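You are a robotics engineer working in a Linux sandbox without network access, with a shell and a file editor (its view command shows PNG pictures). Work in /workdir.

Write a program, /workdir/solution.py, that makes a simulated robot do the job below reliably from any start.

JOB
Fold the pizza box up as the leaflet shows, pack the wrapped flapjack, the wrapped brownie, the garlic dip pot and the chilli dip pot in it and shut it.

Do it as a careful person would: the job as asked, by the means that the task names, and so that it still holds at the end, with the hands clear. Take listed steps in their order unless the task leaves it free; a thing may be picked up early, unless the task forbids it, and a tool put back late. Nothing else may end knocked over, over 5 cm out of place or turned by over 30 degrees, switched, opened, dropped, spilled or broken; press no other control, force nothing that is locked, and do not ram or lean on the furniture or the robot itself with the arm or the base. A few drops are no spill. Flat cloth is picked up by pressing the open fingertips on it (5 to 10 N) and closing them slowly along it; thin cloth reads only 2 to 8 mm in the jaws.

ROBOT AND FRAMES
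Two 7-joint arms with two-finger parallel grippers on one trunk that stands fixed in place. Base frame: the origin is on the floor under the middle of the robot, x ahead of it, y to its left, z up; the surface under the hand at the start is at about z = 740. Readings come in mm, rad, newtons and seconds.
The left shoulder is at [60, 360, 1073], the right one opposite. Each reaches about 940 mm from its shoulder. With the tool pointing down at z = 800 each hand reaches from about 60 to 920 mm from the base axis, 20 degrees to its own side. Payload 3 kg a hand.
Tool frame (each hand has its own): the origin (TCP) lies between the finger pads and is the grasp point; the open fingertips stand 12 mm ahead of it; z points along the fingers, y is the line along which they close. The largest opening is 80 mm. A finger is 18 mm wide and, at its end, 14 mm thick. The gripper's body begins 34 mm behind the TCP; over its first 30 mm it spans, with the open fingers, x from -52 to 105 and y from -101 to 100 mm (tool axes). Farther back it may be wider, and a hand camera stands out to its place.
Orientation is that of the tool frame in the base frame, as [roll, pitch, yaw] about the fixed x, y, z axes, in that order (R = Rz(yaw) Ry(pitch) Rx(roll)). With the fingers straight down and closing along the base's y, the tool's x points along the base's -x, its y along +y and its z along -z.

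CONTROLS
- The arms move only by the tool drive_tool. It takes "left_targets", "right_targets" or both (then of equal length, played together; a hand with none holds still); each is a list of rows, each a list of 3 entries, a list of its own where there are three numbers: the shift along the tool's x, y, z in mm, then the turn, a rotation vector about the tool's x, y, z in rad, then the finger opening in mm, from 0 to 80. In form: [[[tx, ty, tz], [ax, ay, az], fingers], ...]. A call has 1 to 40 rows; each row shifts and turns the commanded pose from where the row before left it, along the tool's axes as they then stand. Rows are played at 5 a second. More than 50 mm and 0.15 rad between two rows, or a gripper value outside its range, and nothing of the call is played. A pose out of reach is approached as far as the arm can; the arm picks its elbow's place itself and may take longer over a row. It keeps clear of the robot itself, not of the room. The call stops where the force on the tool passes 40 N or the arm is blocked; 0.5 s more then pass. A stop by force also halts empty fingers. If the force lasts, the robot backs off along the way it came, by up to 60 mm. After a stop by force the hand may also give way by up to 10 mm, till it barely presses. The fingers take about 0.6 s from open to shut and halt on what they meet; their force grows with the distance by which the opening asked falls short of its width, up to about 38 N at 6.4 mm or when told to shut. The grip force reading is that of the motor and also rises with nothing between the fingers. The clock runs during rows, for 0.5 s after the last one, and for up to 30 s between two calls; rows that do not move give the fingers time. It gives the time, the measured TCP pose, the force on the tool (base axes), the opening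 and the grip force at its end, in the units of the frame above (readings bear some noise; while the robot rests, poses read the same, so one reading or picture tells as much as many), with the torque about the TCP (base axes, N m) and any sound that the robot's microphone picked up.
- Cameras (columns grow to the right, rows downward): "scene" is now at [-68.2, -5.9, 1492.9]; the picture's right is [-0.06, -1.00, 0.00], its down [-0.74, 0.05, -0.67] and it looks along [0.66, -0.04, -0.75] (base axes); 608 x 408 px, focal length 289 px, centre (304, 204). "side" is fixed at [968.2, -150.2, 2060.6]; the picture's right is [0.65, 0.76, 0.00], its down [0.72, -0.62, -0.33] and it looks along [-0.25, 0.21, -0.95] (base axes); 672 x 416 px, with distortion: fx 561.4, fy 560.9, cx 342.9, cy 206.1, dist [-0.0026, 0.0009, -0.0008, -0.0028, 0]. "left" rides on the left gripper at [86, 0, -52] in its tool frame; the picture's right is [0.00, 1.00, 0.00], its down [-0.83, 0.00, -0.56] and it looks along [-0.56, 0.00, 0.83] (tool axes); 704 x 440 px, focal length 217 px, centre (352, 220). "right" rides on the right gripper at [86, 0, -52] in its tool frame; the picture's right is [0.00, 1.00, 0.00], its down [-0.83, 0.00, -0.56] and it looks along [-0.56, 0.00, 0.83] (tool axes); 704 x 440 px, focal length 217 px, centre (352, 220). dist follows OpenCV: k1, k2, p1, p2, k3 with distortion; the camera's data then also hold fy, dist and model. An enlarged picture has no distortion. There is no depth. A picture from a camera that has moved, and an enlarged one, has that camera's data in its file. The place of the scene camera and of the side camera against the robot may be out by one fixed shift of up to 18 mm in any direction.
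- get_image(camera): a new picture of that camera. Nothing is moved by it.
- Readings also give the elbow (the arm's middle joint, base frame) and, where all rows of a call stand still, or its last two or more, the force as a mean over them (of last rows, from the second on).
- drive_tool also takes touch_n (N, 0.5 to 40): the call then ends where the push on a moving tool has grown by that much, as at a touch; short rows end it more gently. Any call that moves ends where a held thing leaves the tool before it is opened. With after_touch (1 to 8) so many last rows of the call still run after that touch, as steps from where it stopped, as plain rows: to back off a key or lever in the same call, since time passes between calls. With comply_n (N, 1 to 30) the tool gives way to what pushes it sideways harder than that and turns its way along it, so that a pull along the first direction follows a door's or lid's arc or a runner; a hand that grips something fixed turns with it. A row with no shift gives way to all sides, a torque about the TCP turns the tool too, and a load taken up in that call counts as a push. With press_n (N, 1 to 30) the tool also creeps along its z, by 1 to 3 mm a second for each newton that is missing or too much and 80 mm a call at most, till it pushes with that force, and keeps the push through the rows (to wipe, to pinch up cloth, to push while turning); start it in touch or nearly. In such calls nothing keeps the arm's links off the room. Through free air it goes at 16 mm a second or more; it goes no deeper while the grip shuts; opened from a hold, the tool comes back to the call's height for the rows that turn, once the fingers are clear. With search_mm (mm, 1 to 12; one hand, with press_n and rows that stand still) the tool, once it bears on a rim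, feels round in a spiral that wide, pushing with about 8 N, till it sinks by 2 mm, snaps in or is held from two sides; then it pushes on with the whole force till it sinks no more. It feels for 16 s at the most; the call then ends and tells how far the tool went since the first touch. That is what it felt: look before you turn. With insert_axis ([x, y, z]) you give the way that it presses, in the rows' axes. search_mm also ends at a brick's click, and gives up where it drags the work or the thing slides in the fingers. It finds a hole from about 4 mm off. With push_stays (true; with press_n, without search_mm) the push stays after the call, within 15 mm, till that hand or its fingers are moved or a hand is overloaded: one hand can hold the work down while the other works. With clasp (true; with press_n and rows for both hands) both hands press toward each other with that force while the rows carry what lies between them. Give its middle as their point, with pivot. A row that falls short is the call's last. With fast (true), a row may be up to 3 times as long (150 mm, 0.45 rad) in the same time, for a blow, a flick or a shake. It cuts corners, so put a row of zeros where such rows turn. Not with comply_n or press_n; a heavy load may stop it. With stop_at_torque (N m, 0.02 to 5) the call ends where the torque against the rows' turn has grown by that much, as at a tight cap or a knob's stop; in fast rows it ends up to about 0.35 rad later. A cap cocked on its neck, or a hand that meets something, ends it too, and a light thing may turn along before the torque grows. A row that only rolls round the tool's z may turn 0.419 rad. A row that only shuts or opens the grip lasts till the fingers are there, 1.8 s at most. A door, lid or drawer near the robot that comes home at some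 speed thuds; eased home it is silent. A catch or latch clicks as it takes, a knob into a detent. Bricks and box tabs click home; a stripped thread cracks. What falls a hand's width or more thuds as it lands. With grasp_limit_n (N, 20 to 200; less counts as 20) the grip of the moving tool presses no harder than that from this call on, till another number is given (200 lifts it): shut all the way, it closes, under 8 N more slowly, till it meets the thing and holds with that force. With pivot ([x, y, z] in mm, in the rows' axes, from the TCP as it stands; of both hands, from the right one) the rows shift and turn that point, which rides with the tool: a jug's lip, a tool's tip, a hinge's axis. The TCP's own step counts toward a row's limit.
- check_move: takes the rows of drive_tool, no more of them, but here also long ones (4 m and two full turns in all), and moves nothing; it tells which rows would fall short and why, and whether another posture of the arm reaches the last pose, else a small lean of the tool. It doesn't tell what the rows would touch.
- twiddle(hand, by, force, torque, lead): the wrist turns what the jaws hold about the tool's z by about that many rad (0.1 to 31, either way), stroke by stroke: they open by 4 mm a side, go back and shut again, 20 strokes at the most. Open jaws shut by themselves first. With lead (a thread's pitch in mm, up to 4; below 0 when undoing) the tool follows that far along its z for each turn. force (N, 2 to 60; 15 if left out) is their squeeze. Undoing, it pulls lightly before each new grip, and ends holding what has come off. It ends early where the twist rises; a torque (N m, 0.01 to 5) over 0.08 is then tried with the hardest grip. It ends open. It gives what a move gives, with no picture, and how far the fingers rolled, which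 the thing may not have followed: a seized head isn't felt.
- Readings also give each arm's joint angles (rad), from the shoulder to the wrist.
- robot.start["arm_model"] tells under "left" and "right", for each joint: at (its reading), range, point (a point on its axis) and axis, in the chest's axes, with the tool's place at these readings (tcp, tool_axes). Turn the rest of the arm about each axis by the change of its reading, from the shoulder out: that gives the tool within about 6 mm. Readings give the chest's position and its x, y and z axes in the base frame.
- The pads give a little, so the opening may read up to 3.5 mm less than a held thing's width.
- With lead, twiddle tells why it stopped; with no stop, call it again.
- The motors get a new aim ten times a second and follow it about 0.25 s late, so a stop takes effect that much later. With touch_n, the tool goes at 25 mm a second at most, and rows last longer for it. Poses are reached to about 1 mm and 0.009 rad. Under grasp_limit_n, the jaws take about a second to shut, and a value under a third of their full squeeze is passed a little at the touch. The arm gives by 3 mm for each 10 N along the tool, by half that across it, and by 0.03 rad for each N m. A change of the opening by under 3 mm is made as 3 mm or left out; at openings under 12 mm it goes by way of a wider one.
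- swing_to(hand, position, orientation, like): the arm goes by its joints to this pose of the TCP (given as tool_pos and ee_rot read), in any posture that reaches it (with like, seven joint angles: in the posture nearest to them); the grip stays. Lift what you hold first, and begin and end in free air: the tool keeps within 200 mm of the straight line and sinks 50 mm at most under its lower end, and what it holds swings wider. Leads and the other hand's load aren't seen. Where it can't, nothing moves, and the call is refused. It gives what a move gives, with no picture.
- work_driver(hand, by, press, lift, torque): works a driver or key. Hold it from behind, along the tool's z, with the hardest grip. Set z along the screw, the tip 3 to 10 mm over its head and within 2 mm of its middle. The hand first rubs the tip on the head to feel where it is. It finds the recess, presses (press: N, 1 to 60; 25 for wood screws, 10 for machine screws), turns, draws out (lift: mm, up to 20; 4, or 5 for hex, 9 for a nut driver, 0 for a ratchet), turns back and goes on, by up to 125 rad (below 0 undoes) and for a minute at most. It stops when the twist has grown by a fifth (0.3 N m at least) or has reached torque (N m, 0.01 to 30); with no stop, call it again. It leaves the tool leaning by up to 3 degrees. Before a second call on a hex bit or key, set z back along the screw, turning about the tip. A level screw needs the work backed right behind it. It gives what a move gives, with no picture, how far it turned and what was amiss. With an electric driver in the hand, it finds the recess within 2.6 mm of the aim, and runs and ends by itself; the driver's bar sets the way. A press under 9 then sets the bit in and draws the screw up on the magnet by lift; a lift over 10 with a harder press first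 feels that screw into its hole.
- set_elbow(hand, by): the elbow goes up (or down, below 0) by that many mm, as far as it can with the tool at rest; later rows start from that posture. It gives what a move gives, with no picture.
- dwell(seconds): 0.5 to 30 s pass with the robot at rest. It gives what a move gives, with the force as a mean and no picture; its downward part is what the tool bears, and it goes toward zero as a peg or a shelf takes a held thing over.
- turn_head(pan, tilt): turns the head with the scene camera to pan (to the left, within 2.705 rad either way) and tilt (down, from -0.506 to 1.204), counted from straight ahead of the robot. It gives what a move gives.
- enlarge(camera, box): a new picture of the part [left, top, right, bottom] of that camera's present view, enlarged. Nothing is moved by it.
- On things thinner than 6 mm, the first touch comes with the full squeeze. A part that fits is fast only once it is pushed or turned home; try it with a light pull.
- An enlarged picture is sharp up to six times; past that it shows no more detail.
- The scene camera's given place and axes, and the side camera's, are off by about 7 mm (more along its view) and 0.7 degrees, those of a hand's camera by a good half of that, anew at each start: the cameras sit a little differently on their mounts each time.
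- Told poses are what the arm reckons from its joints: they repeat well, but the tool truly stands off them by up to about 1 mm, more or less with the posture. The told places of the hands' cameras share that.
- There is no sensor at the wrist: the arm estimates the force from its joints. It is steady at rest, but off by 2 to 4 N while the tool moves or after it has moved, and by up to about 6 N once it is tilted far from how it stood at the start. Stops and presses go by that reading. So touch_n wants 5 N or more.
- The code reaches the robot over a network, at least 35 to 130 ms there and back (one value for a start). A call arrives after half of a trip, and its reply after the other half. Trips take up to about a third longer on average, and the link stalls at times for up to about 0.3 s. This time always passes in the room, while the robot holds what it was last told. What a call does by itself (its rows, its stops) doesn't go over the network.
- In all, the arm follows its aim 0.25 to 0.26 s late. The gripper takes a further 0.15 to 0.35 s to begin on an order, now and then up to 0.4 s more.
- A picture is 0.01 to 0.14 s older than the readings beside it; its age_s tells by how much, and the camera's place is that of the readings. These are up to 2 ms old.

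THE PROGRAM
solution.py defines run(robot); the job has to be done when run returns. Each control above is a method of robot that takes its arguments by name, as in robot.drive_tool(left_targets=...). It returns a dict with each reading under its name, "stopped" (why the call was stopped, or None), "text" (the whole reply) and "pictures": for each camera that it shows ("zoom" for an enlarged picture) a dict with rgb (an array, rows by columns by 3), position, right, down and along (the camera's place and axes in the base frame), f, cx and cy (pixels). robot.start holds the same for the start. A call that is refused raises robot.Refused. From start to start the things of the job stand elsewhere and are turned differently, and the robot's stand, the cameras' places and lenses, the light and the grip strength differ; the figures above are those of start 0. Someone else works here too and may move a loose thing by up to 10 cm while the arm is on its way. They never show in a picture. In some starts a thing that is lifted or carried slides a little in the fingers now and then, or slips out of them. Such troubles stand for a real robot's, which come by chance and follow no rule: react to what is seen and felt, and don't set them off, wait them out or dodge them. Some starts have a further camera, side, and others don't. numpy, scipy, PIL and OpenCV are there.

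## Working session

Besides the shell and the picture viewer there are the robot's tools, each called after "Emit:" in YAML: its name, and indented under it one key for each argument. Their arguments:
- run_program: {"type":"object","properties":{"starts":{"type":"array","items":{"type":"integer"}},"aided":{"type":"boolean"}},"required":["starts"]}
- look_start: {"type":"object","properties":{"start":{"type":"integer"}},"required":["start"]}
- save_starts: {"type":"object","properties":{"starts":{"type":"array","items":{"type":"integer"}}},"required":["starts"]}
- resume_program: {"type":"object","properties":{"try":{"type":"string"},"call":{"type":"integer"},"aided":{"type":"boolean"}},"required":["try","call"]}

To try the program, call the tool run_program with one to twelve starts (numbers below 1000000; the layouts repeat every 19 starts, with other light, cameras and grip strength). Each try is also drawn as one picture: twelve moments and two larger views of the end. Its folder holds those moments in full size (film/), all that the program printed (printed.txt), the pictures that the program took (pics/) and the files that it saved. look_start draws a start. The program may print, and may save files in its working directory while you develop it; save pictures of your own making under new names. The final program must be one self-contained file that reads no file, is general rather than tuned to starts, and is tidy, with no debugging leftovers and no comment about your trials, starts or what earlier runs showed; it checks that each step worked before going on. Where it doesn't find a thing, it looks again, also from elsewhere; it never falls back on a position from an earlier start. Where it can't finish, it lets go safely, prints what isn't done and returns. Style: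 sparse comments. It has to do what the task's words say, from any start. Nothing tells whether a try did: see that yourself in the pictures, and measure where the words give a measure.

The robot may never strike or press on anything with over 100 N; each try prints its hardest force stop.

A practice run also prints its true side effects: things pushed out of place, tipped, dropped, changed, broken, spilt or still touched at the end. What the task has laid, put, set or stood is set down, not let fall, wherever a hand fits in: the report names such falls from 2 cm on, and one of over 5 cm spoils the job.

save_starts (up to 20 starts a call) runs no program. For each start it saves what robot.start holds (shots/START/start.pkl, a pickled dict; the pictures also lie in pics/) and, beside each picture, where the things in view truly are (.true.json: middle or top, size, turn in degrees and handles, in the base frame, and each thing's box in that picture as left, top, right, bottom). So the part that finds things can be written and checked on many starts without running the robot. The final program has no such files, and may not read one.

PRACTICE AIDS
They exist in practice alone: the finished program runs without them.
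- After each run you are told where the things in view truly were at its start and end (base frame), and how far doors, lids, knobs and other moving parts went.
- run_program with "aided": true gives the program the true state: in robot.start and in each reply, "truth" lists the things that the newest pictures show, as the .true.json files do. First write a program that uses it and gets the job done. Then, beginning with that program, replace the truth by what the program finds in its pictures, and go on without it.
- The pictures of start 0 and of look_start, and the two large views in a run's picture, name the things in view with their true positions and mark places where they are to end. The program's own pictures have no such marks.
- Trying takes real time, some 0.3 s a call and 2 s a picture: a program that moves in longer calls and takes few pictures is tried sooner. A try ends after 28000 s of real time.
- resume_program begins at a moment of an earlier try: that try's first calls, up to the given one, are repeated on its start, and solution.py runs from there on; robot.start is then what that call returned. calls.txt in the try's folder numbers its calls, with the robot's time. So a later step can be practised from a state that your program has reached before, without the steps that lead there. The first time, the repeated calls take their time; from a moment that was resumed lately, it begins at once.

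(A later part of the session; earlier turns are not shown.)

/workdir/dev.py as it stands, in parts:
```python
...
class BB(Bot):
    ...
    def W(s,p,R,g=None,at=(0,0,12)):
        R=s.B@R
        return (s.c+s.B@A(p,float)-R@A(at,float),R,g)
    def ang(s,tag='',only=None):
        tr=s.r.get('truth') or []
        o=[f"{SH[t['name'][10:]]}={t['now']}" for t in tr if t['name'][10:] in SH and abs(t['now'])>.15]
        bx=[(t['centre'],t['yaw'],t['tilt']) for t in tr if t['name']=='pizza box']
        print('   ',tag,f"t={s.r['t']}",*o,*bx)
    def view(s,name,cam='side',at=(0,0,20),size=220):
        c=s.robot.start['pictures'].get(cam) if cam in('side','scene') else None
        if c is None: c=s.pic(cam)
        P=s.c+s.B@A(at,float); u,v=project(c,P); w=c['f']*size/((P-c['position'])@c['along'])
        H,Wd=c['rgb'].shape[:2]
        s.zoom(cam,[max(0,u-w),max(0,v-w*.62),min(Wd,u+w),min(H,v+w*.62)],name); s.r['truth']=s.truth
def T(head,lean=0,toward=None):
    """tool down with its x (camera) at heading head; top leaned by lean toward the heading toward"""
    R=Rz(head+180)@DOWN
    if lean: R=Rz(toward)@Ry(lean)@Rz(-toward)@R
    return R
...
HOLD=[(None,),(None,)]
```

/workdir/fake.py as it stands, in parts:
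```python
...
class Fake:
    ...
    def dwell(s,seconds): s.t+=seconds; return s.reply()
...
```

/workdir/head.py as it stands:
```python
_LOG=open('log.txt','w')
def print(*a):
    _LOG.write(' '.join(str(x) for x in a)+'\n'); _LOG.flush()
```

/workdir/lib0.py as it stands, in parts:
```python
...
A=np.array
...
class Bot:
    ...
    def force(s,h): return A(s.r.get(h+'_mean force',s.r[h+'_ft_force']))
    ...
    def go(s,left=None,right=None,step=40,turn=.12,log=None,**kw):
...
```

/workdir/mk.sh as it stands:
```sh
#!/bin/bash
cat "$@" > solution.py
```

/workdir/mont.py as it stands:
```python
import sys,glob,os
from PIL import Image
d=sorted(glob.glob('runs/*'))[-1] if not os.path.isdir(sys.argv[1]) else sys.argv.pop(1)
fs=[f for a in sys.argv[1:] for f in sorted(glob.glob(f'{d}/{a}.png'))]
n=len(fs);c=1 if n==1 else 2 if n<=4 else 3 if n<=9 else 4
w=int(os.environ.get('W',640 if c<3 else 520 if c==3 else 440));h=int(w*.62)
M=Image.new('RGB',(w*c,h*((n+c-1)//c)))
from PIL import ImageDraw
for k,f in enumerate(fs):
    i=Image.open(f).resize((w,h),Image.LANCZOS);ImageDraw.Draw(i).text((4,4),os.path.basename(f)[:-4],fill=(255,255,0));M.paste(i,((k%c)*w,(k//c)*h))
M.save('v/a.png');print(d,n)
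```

Emit:
run_program:
  starts: [13]
  aided: true

```text
start 13: the program ran to its end; ended at 20 s after 11 calls; force stops 0; side effects: pizza box is still touched; picture: runs/015_start13/film.png
truly, at the start (base frame, mm): pizza box middle [570.0, 191.0, 741.0], turned 60.0 degrees; wrapped flapjack middle [517.0, -102.0, 761.0], turned -93.0 degrees; pizza box inside top [569.0, 191.0, 743.0], turned 60.0 degrees; wrapped brownie middle [594.0, -107.0, 763.0], turned -93.0 degrees; garlic dip pot middle [439.0, -56.0, 765.0], turned -93.0 degrees; chilli dip pot middle [434.0, -140.0, 765.0], turned -93.0 degrees; small flame crown middle [515.0, -360.0, 757.0], turned -90.0 degrees; burner cap middle [595.0, -360.0, 748.0], turned -90.0 degrees; pizza box back wall middle [470.0, 249.0, 741.0], turned to 0.0 degrees (shut 90.0, open 0.0); pizza box left side middle [514.0, 95.0, 741.0], turned to 0.0 degrees (shut 90.0, open 0.0); green board middle [516.0, -102.0, 745.0], turned -93.0 degrees; pizza box left back ear middle [415.0, 153.0, 741.0], turned to 0.0 degrees (shut 90.0, open 0.0); pizza box right side middle [626.0, 287.0, 741.0], turned to 0.0 degrees (shut 90.0, open 0.0); burner head middle [550.0, -470.0, 765.0], turned -90.0 degrees; pizza box right back ear middle [527.0, 345.0, 741.0], turned to 0.0 degrees (shut 90.0, open 0.0); pizza box front wall middle [671.0, 132.0, 741.0], turned to -0.0 degrees (shut 90.0, open 0.0)
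truly, at the end (base frame, mm): pizza box middle [571.0, 191.0, 741.0], turned 60.0 degrees; wrapped flapjack middle [517.0, -102.0, 761.0], turned -93.0 degrees; pizza box inside top [569.0, 192.0, 743.0], turned 60.0 degrees; wrapped brownie middle [594.0, -107.0, 763.0], turned -93.0 degrees; garlic dip pot middle [439.0, -56.0, 765.0], turned -93.0 degrees; chilli dip pot middle [434.0, -140.0, 765.0], turned -93.0 degrees; pizza box right side middle [627.0, 287.0, 742.0], turned to 0.9 degrees (shut 90.0, open 0.0); pizza box left side middle [515.0, 95.0, 741.0], turned to 0.0 degrees (shut 90.0, open 0.0); pizza box right back ear middle [527.0, 345.0, 742.0], turned to 0.0 degrees (shut 90.0, open 0.0); pizza box back wall middle [471.0, 250.0, 741.0], turned to 0.0 degrees (shut 90.0, open 0.0); pizza box front wall middle [671.0, 132.0, 742.0], turned to 0.0 degrees (shut 90.0, open 0.0); pizza box right front ear middle [728.0, 228.0, 742.0], turned to 0.0 degrees (shut 90.0, open 0.0); pizza box wall top middle [691.0, 121.0, 742.0], turned to -0.0 degrees (shut 90.0, open 0.0); pizza box left back ear middle [415.0, 154.0, 742.0], turned to 0.0 degrees (shut 90.0, open 0.0); pizza box left front ear middle [616.0, 36.0, 742.0], turned to 0.0 degrees (shut 90.0, open 0.0); pizza box inner wall middle [710.0, 110.0, 742.0], turned to -0.0 degrees (shut 90.0, open 0.0)
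truly, parts that move: pizza box back wall turns from 90 (shut) to 0 (open) degrees: 0 at the start, 0 to 0 on the way, 0 at the end; pizza box left side turns from 90 (shut) to 0 (open) degrees: 0 at the start, 0 to 0 on the way, 0 at the end; pizza box left back ear turns from 90 (shut) to 0 (open) degrees: 0 at the start, 0 to 0 on the way, 0 at the end; pizza box right side turns from 90 (shut) to 0 (open) degrees: 0 at the start, 0 to 3.9 on the way, 0.9 at the end; pizza box right back ear turns from 90 (shut) to 0 (open) degrees: 0 at the start, 0 to 0 on the way, 0 at the end; pizza box front wall turns from 90 (shut) to 0 (open) degrees: -0 at the start, -0 to -0 on the way, 0 at the end; pizza box right front ear turns from 90 (shut) to 0 (open) degrees: 0 at the start, 0 to 0 on the way, 0 at the end; pizza box wall top turns from 90 (shut) to 0 (open) degrees: 0 at the start, 0 to 0 on the way, -0 at the end
```

```bash
cd /workdir; ./L
```

```text
[5.0] over l [144.2  -0.4  23.6] err[ 0.  -0.6  1.6] F[1.3 1.  0.4] o0.0  
[11.1] hold l [143.   -0.1  14.1] err[-0.2 -0.6  1.8] F[-1.3  1.8  1. ] o0.0 r [-25.9  -0.3  17.3] err[0.4 0.  9.8] F[-3.2 -2.8 16.8] o0.0  
[12.3] push 130 l [139.9   0.3  13.8] err[0.4 1.2 1.5] F[1.  5.5 0.5] o0.0  
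     t=12.3 Rs=1.3 ([571.0, 191.0, 741.0], 60.0, 0)
[13.5] push 128 l [139.9   0.3  13.7] err[1.4 2.9 1.4] F[1.  8.7 1.6] o0.0  
     t=13.5 Rs=1.1 ([571.0, 191.0, 741.0], 60.0, 0)
[14.7] push 126.5 l [139.7   0.2  14.7] err[2.1 4.  2.4] F[ 2.2 10.1  0.6] o0.0  
     t=14.7 Rs=2.3 ([571.0, 191.0, 741.0], 60.0, 0)
[15.9] lift 126.5 l [139.6   0.6  15.8] err[1.7 4.1 1.8] F[ 2.5 10.4 -0.5] o0.0  
     t=15.9 Rs=3.9 ([571.0, 191.0, 741.0], 60.0, 0)
[17.0] lift 126.5 l [134.4   0.4  17.4] err[-0.7 -0.5  1.4] F[0.5 2.3 0.8] o0.0  
     t=17.0 Rs=0.9 ([571.0, 191.0, 741.0], 60.0, 0)
[18.2] lift 126 l [134.5   0.5  19.7] err[-0.6  0.   1.7] F[1.  1.1 1.2] o0.0  
     t=18.2 Rs=0.9 ([571.0, 191.0, 741.0], 60.0, 0)
[19.6] lift 125.5 l [133.4  -0.6  22.8] err[ 0.1 -1.   1.8] F[-0.7  1.4 -0.4] o0.0  
     t=19.6 Rs=0.9 ([571.0, 191.0, 741.0], 60.0, 0)
```

```bash
cd /workdir; cat > e2.py <<'E'
def run(robot):
    b=BB(robot); W=b.W
    b.view('v0')
    Rh=T(180,22,180)
    Rw=T(90,4,0); g=60; at=(0,g/2,12)
    Y=0
    b.go(left=[W((136,Y,100),Rw,g,at=at),W((136,Y,10),Rw,g,at=at)],log='over')
    b.go(right=[W((-70,0,150),Rh,0),W((-55,0,12),Rh,0,at=(9,0,12))])
    b.go(right=[W((-55,0,-10),Rh,0,at=(9,0,12))]+HOLD,left=[W((135,Y,-.7),Rw,g,at=at)],step=3,log='hold')
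    for x in (130,128,125.5):
        b.go(left=[W((x,Y,-.7),Rw,g,at=at)]+HOLD,log='push %g'%x);b.ang()
    for x,z in ((125.5,2),(125.5,4),(125,6),(124.5,9),(123,14),(115,16),(105,18),(93,20)):
        if x==93: g=44; at=(0,g/2,12)
        b.go(left=[W((x,Y,z),Rw,g,at=at)]+HOLD,step=3,log='lift %g'%x);b.ang()
        if z>8 and max(t.get('now',0) for t in b.r['truth'])<5: return
        if x in(115,105):
            b.go(left=[W((x+15,Y,z),Rw,g,at=at)]+HOLD,step=8,log='back');b.ang('back')
    for x in (88,83,78):
        b.go(left=[W((x,Y,20),Rw,g,at=at)]+HOLD,step=5,log='over %g'%x);b.ang()
        b.go(left=[W((115,Y,20),Rw,g,at=at)]+HOLD,step=8,log='back');b.ang('back')
    b.r=robot.dwell(seconds=10);b.ang()
    b.view('v3'); b.ang()
E
./mk.sh head.py lib0.py dev.py e2.py; python3 fake.py 13
```

```text
!! call 12 run:110 l: err 0 j4 0.91 hh,ha,aa,table [10. 54. 71.  7.]
!! call 14 run:110 l: err 0 j4 0.89 hh,ha,aa,table [ 4. 44. 64.  7.]
!! call 15 run:113 l: err 0 j4 0.90 hh,ha,aa,table [ 9. 52. 69.  7.]
!! call 16 run:110 l: err 0 j4 0.89 hh,ha,aa,table [ 2. 40. 61.  7.]
!! call 17 run:115 l: err 0 j4 0.88 hh,ha,aa,table [ 2. 35. 57.  7.]
!! call 18 run:116 l: err 0 j4 0.89 hh,ha,aa,table [ 1. 42. 62.  7.]
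!! call 19 run:115 l: err 0 j4 0.88 hh,ha,aa,table [ 1. 30. 54.  7.]
!! call 20 run:116 l: err 0 j4 0.89 hh,ha,aa,table [ 1. 38. 59.  7.]
!! call 21 run:115 l: err 0 j4 0.87 hh,ha,aa,table [ 1. 25. 50.  7.]
!! call 22 run:116 l: err 0 j4 0.88 hh,ha,aa,table [ 2. 33. 55.  7.]
13 time 50 calls 22
```

Emit:
run_program:
  starts: [13]
  aided: true

```text
start 13: the program ran to its end; ended at 18 s after 12 calls; force stops 1, the hardest at 40 N; side effects: pizza box is still touched; picture: runs/016_start13/film.png
truly, at the start (base frame, mm): pizza box middle [570.0, 191.0, 741.0], turned 60.0 degrees; wrapped flapjack middle [517.0, -102.0, 761.0], turned -93.0 degrees; pizza box inside top [569.0, 191.0, 743.0], turned 60.0 degrees; wrapped brownie middle [594.0, -107.0, 763.0], turned -93.0 degrees; garlic dip pot middle [439.0, -56.0, 765.0], turned -93.0 degrees; chilli dip pot middle [434.0, -140.0, 765.0], turned -93.0 degrees; small flame crown middle [515.0, -360.0, 757.0], turned -90.0 degrees; burner cap middle [595.0, -360.0, 748.0], turned -90.0 degrees; pizza box back wall middle [470.0, 249.0, 741.0], turned to 0.0 degrees (shut 90.0, open 0.0); pizza box left side middle [514.0, 95.0, 741.0], turned to 0.0 degrees (shut 90.0, open 0.0); green board middle [516.0, -102.0, 745.0], turned -93.0 degrees; pizza box left back ear middle [415.0, 153.0, 741.0], turned to 0.0 degrees (shut 90.0, open 0.0); pizza box right side middle [626.0, 287.0, 741.0], turned to 0.0 degrees (shut 90.0, open 0.0); burner head middle [550.0, -470.0, 765.0], turned -90.0 degrees; pizza box right back ear middle [527.0, 345.0, 741.0], turned to 0.0 degrees (shut 90.0, open 0.0); pizza box front wall middle [671.0, 132.0, 741.0], turned to -0.0 degrees (shut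 90.0, open 0.0)
truly, at the end (base frame, mm): pizza box middle [570.0, 190.0, 742.0], turned 60.0 degrees; wrapped flapjack middle [517.0, -102.0, 761.0], turned -93.0 degrees; pizza box inside top [569.0, 191.0, 743.0], turned 60.0 degrees; wrapped brownie middle [594.0, -107.0, 763.0], turned -93.0 degrees; garlic dip pot middle [439.0, -56.0, 765.0], turned -93.0 degrees; chilli dip pot middle [434.0, -140.0, 765.0], turned -93.0 degrees; pizza box right side middle [626.0, 286.0, 742.0], turned to 0.2 degrees (shut 90.0, open 0.0); pizza box left side middle [514.0, 94.0, 742.0], turned to 0.0 degrees (shut 90.0, open 0.0); pizza box right back ear middle [526.0, 344.0, 742.0], turned to 0.0 degrees (shut 90.0, open 0.0); pizza box right front ear middle [727.0, 227.0, 742.0], turned to 0.0 degrees (shut 90.0, open 0.0); pizza box back wall middle [470.0, 249.0, 742.0], turned to 0.0 degrees (shut 90.0, open 0.0); pizza box front wall middle [671.0, 132.0, 742.0], turned to 0.0 degrees (shut 90.0, open 0.0); pizza box left back ear middle [414.0, 153.0, 742.0], turned to 0.0 degrees (shut 90.0, open 0.0); pizza box left front ear middle [616.0, 35.0, 742.0], turned to 0.0 degrees (shut 90.0, open 0.0); pizza box wall top middle [690.0, 120.0, 742.0], turned to -0.0 degrees (shut 90.0, open 0.0); pizza box inner wall middle [710.0, 109.0, 742.0], turned to -0.0 degrees (shut 90.0, open 0.0)
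truly, parts that move: pizza box back wall turns from 90 (shut) to 0 (open) degrees: 0 at the start, 0 to 0 on the way, 0 at the end; pizza box left side turns from 90 (shut) to 0 (open) degrees: 0 at the start, 0 to 0 on the way, 0 at the end; pizza box left back ear turns from 90 (shut) to 0 (open) degrees: 0 at the start, 0 to 0 on the way, 0 at the end; pizza box right side turns from 90 (shut) to 0 (open) degrees: 0 at the start, 0 to 10.8 on the way, 0.2 at the end; pizza box right back ear turns from 90 (shut) to 0 (open) degrees: 0 at the start, 0 to 0 on the way, 0 at the end; pizza box front wall turns from 90 (shut) to 0 (open) degrees: -0 at the start, -0 to -0 on the way, 0 at the end; pizza box right front ear turns from 90 (shut) to 0 (open) degrees: 0 at the start, 0 to 0 on the way, 0 at the end; pizza box wall top turns from 90 (shut) to 0 (open) degrees: 0 at the start, 0 to 0 on the way, -0 at the end
```

```bash
cd /workdir; ./L
```

```text
[2.6] over l [106.3  -0.7  24.6] err[ 0.3 -0.9  0.5] F[0.  1.2 0.7] o60.1  
[8.8] hold l [105.1  -0.1  15.2] err[-0.4 -0.7  1.8] F[3.2 2.  3.4] o60.5 r [-51.    0.3  17.5] err[-0.1  0.3 13. ] F[-4.  -2.4 23.7] o0.0  
[10.0] push 130 l [101.5   0.4  15.1] err[-0.1  0.7  1.7] F[0.7 5.  3.6] o60.5  
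     t=10.0 ([571.0, 191.0, 741.0], 60.0, 0)
[11.1] push 128 l [101.    0.3  15.1] err[0.7 1.9 1.7] F[2.7 8.3 2.9] o61.4  
     t=11.1 ([571.0, 191.0, 741.0], 60.0, 0)
[12.3] push 125.5 l [100.4   0.3  15. ] err[1.7 3.6 1.6] F[ 5.5 10.9  2. ] o62.0  
     t=12.3 ([571.0, 191.0, 741.0], 60.0, 0)
[13.5] lift 125.5 l [100.2   0.7  16.8] err[1.3 3.6 0.7] F[ 6.7 10.2 -0.1] o62.0  
     t=13.5 Rs=2.3 ([571.0, 191.0, 741.0], 60.0, 0)
[14.7] lift 125.5 l [100.2   0.6  18.9] err[1.4 3.6 0.8] F[ 6.8 10.9 -0.7] o62.0  
     t=14.7 Rs=5.5 ([571.0, 191.0, 741.0], 60.0, 0)
[15.9] lift 125 l [99.9  0.6 20. ] err[ 1.4  3.7 -0.1] F[ 7.  10.6 -2.5] o62.0  
     t=15.9 Rs=7.2 ([571.0, 191.0, 741.0], 60.0, 0)
[17.3] lift 124.5 l [99.5  0.7 22.4] err[ 1.4  3.9 -0.7] F[ 6.8 10.6 -3.4] o62.3  
     t=17.3 Rs=10.8 ([571.0, 191.0, 741.0], 60.0, 0)
[18.4] lift 123 l [97.8  0.9 25.8] err[ 1.1  3.9 -2.3] F[-0.2 -2.2  0.2] o60.1 stopped in row 3 (right hand): the force on the tool passed its limit at 40 N (the readings are from after the 
     t=18.4 Rs=0.2 ([570.0, 190.0, 741.0], 60.0, 0)
```

```bash
cd /workdir
cat > e2.py <<'E'
def run(robot):
    b=BB(robot); W=b.W
    b.view('v0')
    Y=0; H=91.5
    def pose(ua,th,g,press):
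        # ua: inboard corner of the inner fingertip, from the hinge
        return W((H+ua,Y,2.8-press),T(90,th,180),g,at=(0,-g/2-14,12))
    def reach(ua,u,z,sq):
        d=np.hypot(u-ua,z-2.8); return np.degrees(np.arctan2(z-2.8,u-ua)),d-14-sq
    ua=-49
    b.go(left=[pose(ua,-1.8,78,-60),pose(ua,-1.8,78,-5)],log='over')
    b.go(left=[pose(ua,-1.8,78,2),pose(ua,-1.8,78,9)]+HOLD,step=2.5,log='press');b.ang()
    b.go(left=[pose(ua,-1.8,74,9),pose(ua+.7,-1.8,70,9),pose(ua+1.5,-1.8,66.5,9)]+HOLD+HOLD,log='sq');b.ang(b.r['left_finger_force'])
    for phi in (8,16,24,32):
        th,g=reach(ua,39.3*np.cos(np.radians(phi)),39.3*np.sin(np.radians(phi)),7.5)
        b.go(left=[pose(ua+1.5,th+1,g,9)]+HOLD,turn=.03,log=f'th {th:.1f} g {g:.1f}');b.ang(b.r['left_finger_force'])
        if phi>10 and max(t.get('now',0) for t in b.r['truth'])<5: return
    for th,g in ((16,55),(18,47),(20,39),(22,32),(22,50),(24,26),(24,45),(25,20),(25,45)):
        g0=b.grip['left']; n=max(1,int(abs(g-g0)/3.9))
        b.go(left=[pose(ua+1.5,th,g0+(g-g0)*(i+1)/n,8) for i in range(n)]+HOLD+HOLD,log=f'th {th} g {g}');b.ang(b.r['left_finger_force'])
    b.view('v1')
    b.r=robot.dwell(seconds=10);b.ang()
E
./mk.sh head.py lib0.py dev.py e2.py; python3 fake.py 13
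```

```text
!! call 15 run:116 l: err 0 j4 0.90 hh,ha,aa,table [150. 271. 353.   4.]
13 time 42 calls 16
```

Emit:
run_program:
  starts: [13]
  aided: true

```text
start 13: the program ran to its end; ended at 10 s after 6 calls; force stops 0; side effects: pizza box is still touched; picture: runs/017_start13/film.png
truly, at the start (base frame, mm): pizza box middle [570.0, 191.0, 741.0], turned 60.0 degrees; wrapped flapjack middle [517.0, -102.0, 761.0], turned -93.0 degrees; pizza box inside top [569.0, 191.0, 743.0], turned 60.0 degrees; wrapped brownie middle [594.0, -107.0, 763.0], turned -93.0 degrees; garlic dip pot middle [439.0, -56.0, 765.0], turned -93.0 degrees; chilli dip pot middle [434.0, -140.0, 765.0], turned -93.0 degrees; small flame crown middle [515.0, -360.0, 757.0], turned -90.0 degrees; burner cap middle [595.0, -360.0, 748.0], turned -90.0 degrees; pizza box back wall middle [470.0, 249.0, 741.0], turned to 0.0 degrees (shut 90.0, open 0.0); pizza box left side middle [514.0, 95.0, 741.0], turned to 0.0 degrees (shut 90.0, open 0.0); green board middle [516.0, -102.0, 745.0], turned -93.0 degrees; pizza box left back ear middle [415.0, 153.0, 741.0], turned to 0.0 degrees (shut 90.0, open 0.0); pizza box right side middle [626.0, 287.0, 741.0], turned to 0.0 degrees (shut 90.0, open 0.0); burner head middle [550.0, -470.0, 765.0], turned -90.0 degrees; pizza box right back ear middle [527.0, 345.0, 741.0], turned to 0.0 degrees (shut 90.0, open 0.0); pizza box front wall middle [671.0, 132.0, 741.0], turned to -0.0 degrees (shut 90.0, open 0.0)
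truly, at the end (base frame, mm): pizza box middle [570.0, 188.0, 741.0], turned 59.0 degrees; wrapped flapjack middle [517.0, -102.0, 761.0], turned -93.0 degrees; pizza box inside top [568.0, 188.0, 743.0], turned 59.0 degrees; wrapped brownie middle [594.0, -107.0, 763.0], turned -93.0 degrees; garlic dip pot middle [439.0, -56.0, 765.0], turned -93.0 degrees; chilli dip pot middle [434.0, -140.0, 765.0], turned -93.0 degrees; pizza box right side middle [626.0, 283.0, 741.0], turned to -0.0 degrees (shut 90.0, open 0.0); pizza box right back ear middle [526.0, 342.0, 742.0], turned to 0.1 degrees (shut 90.0, open 0.0); pizza box right front ear middle [727.0, 223.0, 742.0], turned to 0.1 degrees (shut 90.0, open 0.0); pizza box back wall middle [469.0, 247.0, 742.0], turned to 0.0 degrees (shut 90.0, open 0.0); pizza box front wall middle [670.0, 128.0, 742.0], turned to 0.0 degrees (shut 90.0, open 0.0); pizza box wall top middle [689.0, 117.0, 742.0], turned to -0.0 degrees (shut 90.0, open 0.0); pizza box inner wall middle [709.0, 105.0, 742.0], turned to -0.0 degrees (shut 90.0, open 0.0); pizza box left side middle [513.0, 92.0, 742.0], turned to 0.0 degrees (shut 90.0, open 0.0); pizza box right lid wing middle [423.0, 392.0, 742.0], turned to 0.0 degrees (shut 90.0, open 0.0); pizza box left back ear middle [414.0, 151.0, 742.0], turned to 0.1 degrees (shut 90.0, open 0.0)
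truly, parts that move: pizza box back wall turns from 90 (shut) to 0 (open) degrees: 0 at the start, 0 to 0 on the way, 0 at the end; pizza box left side turns from 90 (shut) to 0 (open) degrees: 0 at the start, 0 to 0 on the way, 0 at the end; pizza box left back ear turns from 90 (shut) to 0 (open) degrees: 0 at the start, 0 to 0.1 on the way, 0.1 at the end; pizza box right side turns from 90 (shut) to 0 (open) degrees: 0 at the start, 0 to 6.3 on the way, -0 at the end; pizza box right back ear turns from 90 (shut) to 0 (open) degrees: 0 at the start, 0 to 0.1 on the way, 0.1 at the end; pizza box front wall turns from 90 (shut) to 0 (open) degrees: -0 at the start, -0 to -0 on the way, 0 at the end; pizza box right front ear turns from 90 (shut) to 0 (open) degrees: 0 at the start, 0 to 0.1 on the way, 0.1 at the end; pizza box wall top turns from 90 (shut) to 0 (open) degrees: 0 at the start, 0 to 0 on the way, -0 at the end
```

```bash
cd /workdir; ./L
```

```text
[2.6] over l [95.7 -0.4 18.2] err[ 0.3 -0.3  0.1] F[0.1 1.8 1. ] o80.0  
[4.8] press l [95.9 -0.3 13.9] err[ 0.3 -0.1  9.8] F[-8.4  3.3 24. ] o80.0  
     t=4.8 ([570.0, 190.0, 741.0], 60.0, 0)
[6.8] sq l [94.5 -1.8 13.7] err[3.  1.7 9.4] F[ 0.2  6.3 17.3] o69.1  
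    7.8 t=6.8 ([570.0, 189.0, 741.0], 59.0, 0)
[8.3] th 1.7 g 66.5 l [92.9 -1.8 15.9] err[2.7 1.1 7.9] F[ 1.   5.9 16.8] o68.8  
    5.8 t=8.3 Rs=6.3 ([570.0, 188.0, 741.0], 59.0, 0)
[9.9] th 5.3 g 65.6 l [90.3 -1.8 18.2] err[2.1 0.  7.3] F[-1.6  3.9 15.7] o65.7  
    0.0 t=9.9 ([570.0, 188.0, 741.0], 59.0, 0)
```

```bash
cd /workdir; cat > e2.py <<'E'
def run(robot):
    b=BB(robot); W=b.W
    b.view('v0')
    Rh=T(180,20,180)
    Rw=T(45,3.5,-45); g=80; at=(8.5,g/2,12)
    at=min([(s*8.5,g/2,12) for s in(1,-1)],key=lambda a:(Rw@A(a))[0]); print(Rw,at)
    Y=0
    b.go(left=[W((136,Y,100),Rw,g,at=at),W((136,Y,10),Rw,g,at=at)],log='over')
    b.go(right=[W((-70,0,150),Rh,0),W((-25,0,6),Rh,0,at=(9,0,12))])
    b.go(right=HOLD*4,press_n=25,push_stays=True,log='hold')
    b.go(left=[W((135,Y,-.7),Rw,g,at=at)],step=3,log='down')
    for x in (130,128,125.5):
        b.go(left=[W((x,Y,-.7),Rw,g,at=at)]+HOLD,log='push %g'%x);b.ang(b.force('right'))
    for x,z in ((125.5,3),(125,6),(124.5,9),(123.5,12),(122,15),(115,17),(105,19),(93,20)):
        b.go(left=[W((x,Y,z),Rw,g,at=at)]+HOLD,step=2,log='lift %g'%x);b.ang(b.force('right'))
        if z>8 and max(t.get('now',0) for t in b.r['truth'])<5: return
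        if x in(115,105):
            b.go(left=[W((x+15,Y,z),Rw,g,at=at)]+HOLD,step=8,log='back');b.ang('back')
    for x in (88,83,78):
        b.go(left=[W((x,Y,20),Rw,g,at=at)]+HOLD,step=5,log='over %g'%x);b.ang()
        b.go(left=[W((115,Y,20),Rw,g,at=at)]+HOLD,step=8,log='back');b.ang('back')
    b.r=robot.dwell(seconds=10);b.ang()
    b.view('v3'); b.ang()
E
./mk.sh head.py lib0.py dev.py e2.py; python3 fake.py 13 v | cut -c1-120 | tail -22
```

```text
   call 3 run:106 r: err 0 j6 0.82 hh,ha,aa,table [36. 70. 65. 26.]
   call 4 run:107 l: err 0 j4 0.86 hh,ha,aa,table [35. 64. 61. 26.]
   call 5 run:109 l: err 0 j4 0.86 hh,ha,aa,table [30. 61. 57. 26.]
   call 6 run:109 l: err 0 j4 0.86 hh,ha,aa,table [29. 60. 56. 26.]
   call 7 run:109 l: err 0 j4 0.85 hh,ha,aa,table [26. 58. 54. 26.]
   call 8 run:111 l: err 0 j4 0.85 hh,ha,aa,table [26. 59. 54. 26.]
   call 9 run:111 l: err 0 j4 0.85 hh,ha,aa,table [25. 60. 55. 26.]
   call 10 run:111 l: err 0 j4 0.84 hh,ha,aa,table [25. 61. 56. 26.]
   call 11 run:111 l: err 0 j4 0.84 hh,ha,aa,table [25. 62. 56. 26.]
   call 12 run:111 l: err 0 j4 0.83 hh,ha,aa,table [24. 63. 56. 26.]
   call 13 run:111 l: err 0 j4 0.82 hh,ha,aa,table [18. 61. 52. 26.]
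   call 14 run:114 l: err 0 j4 0.83 hh,ha,aa,table [26. 65. 57. 26.]
!! call 15 run:111 l: err 0 j4 0.81 hh,ha,aa,table [10. 58. 47. 26.]
   call 16 run:114 l: err 0 j4 0.82 hh,ha,aa,table [17. 61. 51. 26.]
!! call 17 run:111 l: err 0 j4 0.79 hh,ha,aa,table [ 2. 54. 40. 26.]
!! call 18 run:116 l: err 0 j4 0.79 hh,ha,aa,table [ 1. 52. 37. 26.]
!! call 19 run:117 l: err 0 j4 0.79 hh,ha,aa,table [ 2. 54. 41. 26.]
!! call 20 run:116 l: err 0 j4 0.78 hh,ha,aa,table [ 1. 49. 34. 26.]
!! call 21 run:117 l: err 0 j4 0.79 hh,ha,aa,table [ 1. 53. 38. 26.]
!! call 22 run:116 l: err 0 j4 0.77 hh,ha,aa,table [ 1. 46. 32. 26.]
!! call 23 run:117 l: err 0 j4 0.78 hh,ha,aa,table [ 1. 51. 35. 26.]
13 time 55 calls 23
```

```bash
cd /workdir && ls && cat head.py lib0.py dev.py e2.py
```

```text
L
dev.py
e1.py
e2.py
fake.py
geom.py
head.py
kin.py
lib0.py
mk.sh
mont.py
pics
rect.py
runs
shots
solution.py
start0
summ.py
topmap.py
v
_LOG=open('log.txt','w')
def print(*a):
    _LOG.write(' '.join(str(x) for x in a)+'\n'); _LOG.flush()
import numpy as np, cv2, pickle
from scipy.spatial.transform import Rotation as Rot
from PIL import Image
np.set_printoptions(precision=1,suppress=True,linewidth=200)
A=np.array
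def rv(v): return Rot.from_rotvec(np.asarray(v,float)).as_matrix()
def rvec(R): return Rot.from_matrix(R).as_rotvec()
def Rx(d): return rv([np.radians(d),0,0])
def Ry(d): return rv([0,np.radians(d),0])
def Rz(d): return rv([0,0,np.radians(d)])
def unit(v): v=np.asarray(v,float); return v/np.linalg.norm(v)
def frame(z,x):
    z=unit(z); x=np.asarray(x,float); x=unit(x-z*(x@z)); return np.column_stack([x,np.cross(z,x),z])
DOWN=np.diag([-1.,1,-1])
class Bot:
    def __init__(s,robot):
        s.robot=robot; s.r=robot.start; s.cmd={}; s.grip={}; s.n=0
        for h in ('left','right'):
            s.cmd[h]=s.pose(h); s.grip[h]=float(np.clip(round(s.r[h+'_opening']),0,80))
    def pose(s,h): return A(s.r[h+'_tool_pos'],float),Rot.from_euler('xyz',s.r[h+'_ee_rot']).as_matrix()
    def force(s,h): return A(s.r.get(h+'_mean force',s.r[h+'_ft_force']))
    def rows(s,h,way,step,turn):
        p,R=s.cmd[h]; g=s.grip[h]; out=[]
        for w in way:
            q=p if w[0] is None else A(w[0],float); Q=R if len(w)<2 or w[1] is None else w[1]
            g2=g if len(w)<3 or w[2] is None else w[2]
            v=rvec(R.T@Q); n=max(1,int(np.ceil(max(np.linalg.norm(q-p)/step,np.linalg.norm(v)/turn)-1e-6)))
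            for i in range(n):
                Ri=R@rv(v*i/n)
                out.append([(Ri.T@(q-p)/n).tolist(),(v/n).tolist(),float(g2)])
            p,R,g=q,Q,g2
        return out,(p,R),g
    def go(s,left=None,right=None,step=40,turn=.12,log=None,**kw):
        rows={};end={}
        for h,w in (('left',left),('right',right)):
            if w is not None: rows[h],end[h],s.grip[h]=s.rows(h,w,step,turn)
        n=max(len(v) for v in rows.values())
        for h in rows: rows[h]+=[[[0,0,0],[0,0,0],float(s.grip[h])]]*(n-len(rows[h]))
        for i in range(0,n,40):
            s.r=s.robot.drive_tool(**{h+'_targets':v[i:i+40] for h,v in rows.items()},**kw)
            if s.r['stopped']: break
        for h in rows:
            s.cmd[h]=s.pose(h) if s.r['stopped'] or 'press_n' in kw or 'comply_n' in kw else end[h]
        extra=[l for l in s.r['text'].split('\n') if not l.startswith(('t:','left_','right_','chest','head','left joints','right joints','stops so far'))]
        if log is not None or extra or s.r['stopped']:
            print(f"[{s.r['t']}]",log or '',*[f"{h[0]} {s.loc(s.pose(h)[0])} err{s.pose(h)[0]-end[h][0]} F{s.force(h)} o{s.r[h+'_opening']}" for h in rows],s.r['stopped'] or '',extra or '')
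        if any('out of reach' in e for e in extra): raise RuntimeError(str(extra))
        return s.r['stopped']
    def loc(s,p): return p
    def swing(s,h,p,R,**kw):
        s.r=s.robot.swing_to(hand=h,position=list(map(float,p)),orientation=Rot.from_matrix(R).as_euler('xyz').tolist(),**kw); s.cmd[h]=s.pose(h)
    def pic(s,cam,name=None):
        r=s.robot.get_image(camera=cam); p=r['pictures'][cam]; s.truth=r.get('truth')
        if name: Image.fromarray(p['rgb']).save(name+'.png')
        return p
    def zoom(s,cam,box,name=None):
        r=s.robot.enlarge(camera=cam,box=[float(b) for b in box]); p=r['pictures']['zoom']; s.truth=r.get('truth')
        if name: Image.fromarray(p['rgb']).save(name+'.png')
        return p
def project(c,P):
    d=np.asarray(P,float)-c['position']; z=d@c['along']
    return np.stack([c['cx']+c['f']*(d@c['right'])/z,c['cy']+c['f']*(d@c['down'])/z],-1)
SH={'left side':'Ls','right side':'Rs','left front ear':'Lfe','right front ear':'Rfe','left back ear':'Lbe','right back ear':'Rbe','front wall':'Fw','wall top':'Top','inner wall':'In','back wall':'Bw','lid':'Lid','left lid wing':'Lw','right lid wing':'Rw','lid flap':'Fl'}
class BB(Bot):
    def __init__(s,robot,c=None,yaw=None):
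        Bot.__init__(s,robot)
        if c is None:
            T={t['name']:t for t in robot.start['truth']}; c=T['pizza box']['centre']; yaw=T['pizza box']['yaw']
        s.c=A([c[0],c[1],740.]); s.B=Rz(yaw)
    def loc(s,p): return s.B.T@(p-s.c)
    def W(s,p,R,g=None,at=(0,0,12)):
        R=s.B@R
        return (s.c+s.B@A(p,float)-R@A(at,float),R,g)
    def ang(s,tag='',only=None):
        tr=s.r.get('truth') or []
        o=[f"{SH[t['name'][10:]]}={t['now']}" for t in tr if t['name'][10:] in SH and abs(t['now'])>.15]
        bx=[(t['centre'],t['yaw'],t['tilt']) for t in tr if t['name']=='pizza box']
        print('   ',tag,f"t={s.r['t']}",*o,*bx)
    def view(s,name,cam='side',at=(0,0,20),size=220):
        c=s.robot.start['pictures'].get(cam) if cam in('side','scene') else None
        if c is None: c=s.pic(cam)
        P=s.c+s.B@A(at,float); u,v=project(c,P); w=c['f']*size/((P-c['position'])@c['along'])
        H,Wd=c['rgb'].shape[:2]
        s.zoom(cam,[max(0,u-w),max(0,v-w*.62),min(Wd,u+w),min(H,v+w*.62)],name); s.r['truth']=s.truth
def T(head,lean=0,toward=None):
    """tool down with its x (camera) at heading head; top leaned by lean toward the heading toward"""
    R=Rz(head+180)@DOWN
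    if lean: R=Rz(toward)@Ry(lean)@Rz(-toward)@R
    return R
def sync(b):
    bx=[t for t in b.r['truth'] if t['name']=='pizza box'][0]
    if 'FAKE' not in globals(): b.c[:2]=bx['centre'][:2]; b.B=Rz(bx['yaw'])
HOLD=[(None,),(None,)]
def run(robot):
    b=BB(robot); W=b.W
    b.view('v0')
    Rh=T(180,20,180)
    Rw=T(45,3.5,-45); g=80; at=(8.5,g/2,12)
    at=min([(s*8.5,g/2,12) for s in(1,-1)],key=lambda a:(Rw@A(a))[0]); print(Rw,at)
    Y=0
    b.go(left=[W((136,Y,100),Rw,g,at=at),W((136,Y,10),Rw,g,at=at)],log='over')
    b.go(right=[W((-70,0,150),Rh,0),W((-25,0,6),Rh,0,at=(9,0,12))])
    b.go(right=HOLD*4,press_n=25,push_stays=True,log='hold')
    b.go(left=[W((135,Y,-.7),Rw,g,at=at)],step=3,log='down')
    for x in (130,128,125.5):
        b.go(left=[W((x,Y,-.7),Rw,g,at=at)]+HOLD,log='push %g'%x);b.ang(b.force('right'))
    for x,z in ((125.5,3),(125,6),(124.5,9),(123.5,12),(122,15),(115,17),(105,19),(93,20)):
        b.go(left=[W((x,Y,z),Rw,g,at=at)]+HOLD,step=2,log='lift %g'%x);b.ang(b.force('right'))
        if z>8 and max(t.get('now',0) for t in b.r['truth'])<5: return
        if x in(115,105):
            b.go(left=[W((x+15,Y,z),Rw,g,at=at)]+HOLD,step=8,log='back');b.ang('back')
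    for x in (88,83,78):
        b.go(left=[W((x,Y,20),Rw,g,at=at)]+HOLD,step=5,log='over %g'%x);b.ang()
        b.go(left=[W((115,Y,20),Rw,g,at=at)]+HOLD,step=8,log='back');b.ang('back')
    b.r=robot.dwell(seconds=10);b.ang()
    b.view('v3'); b.ang()
```

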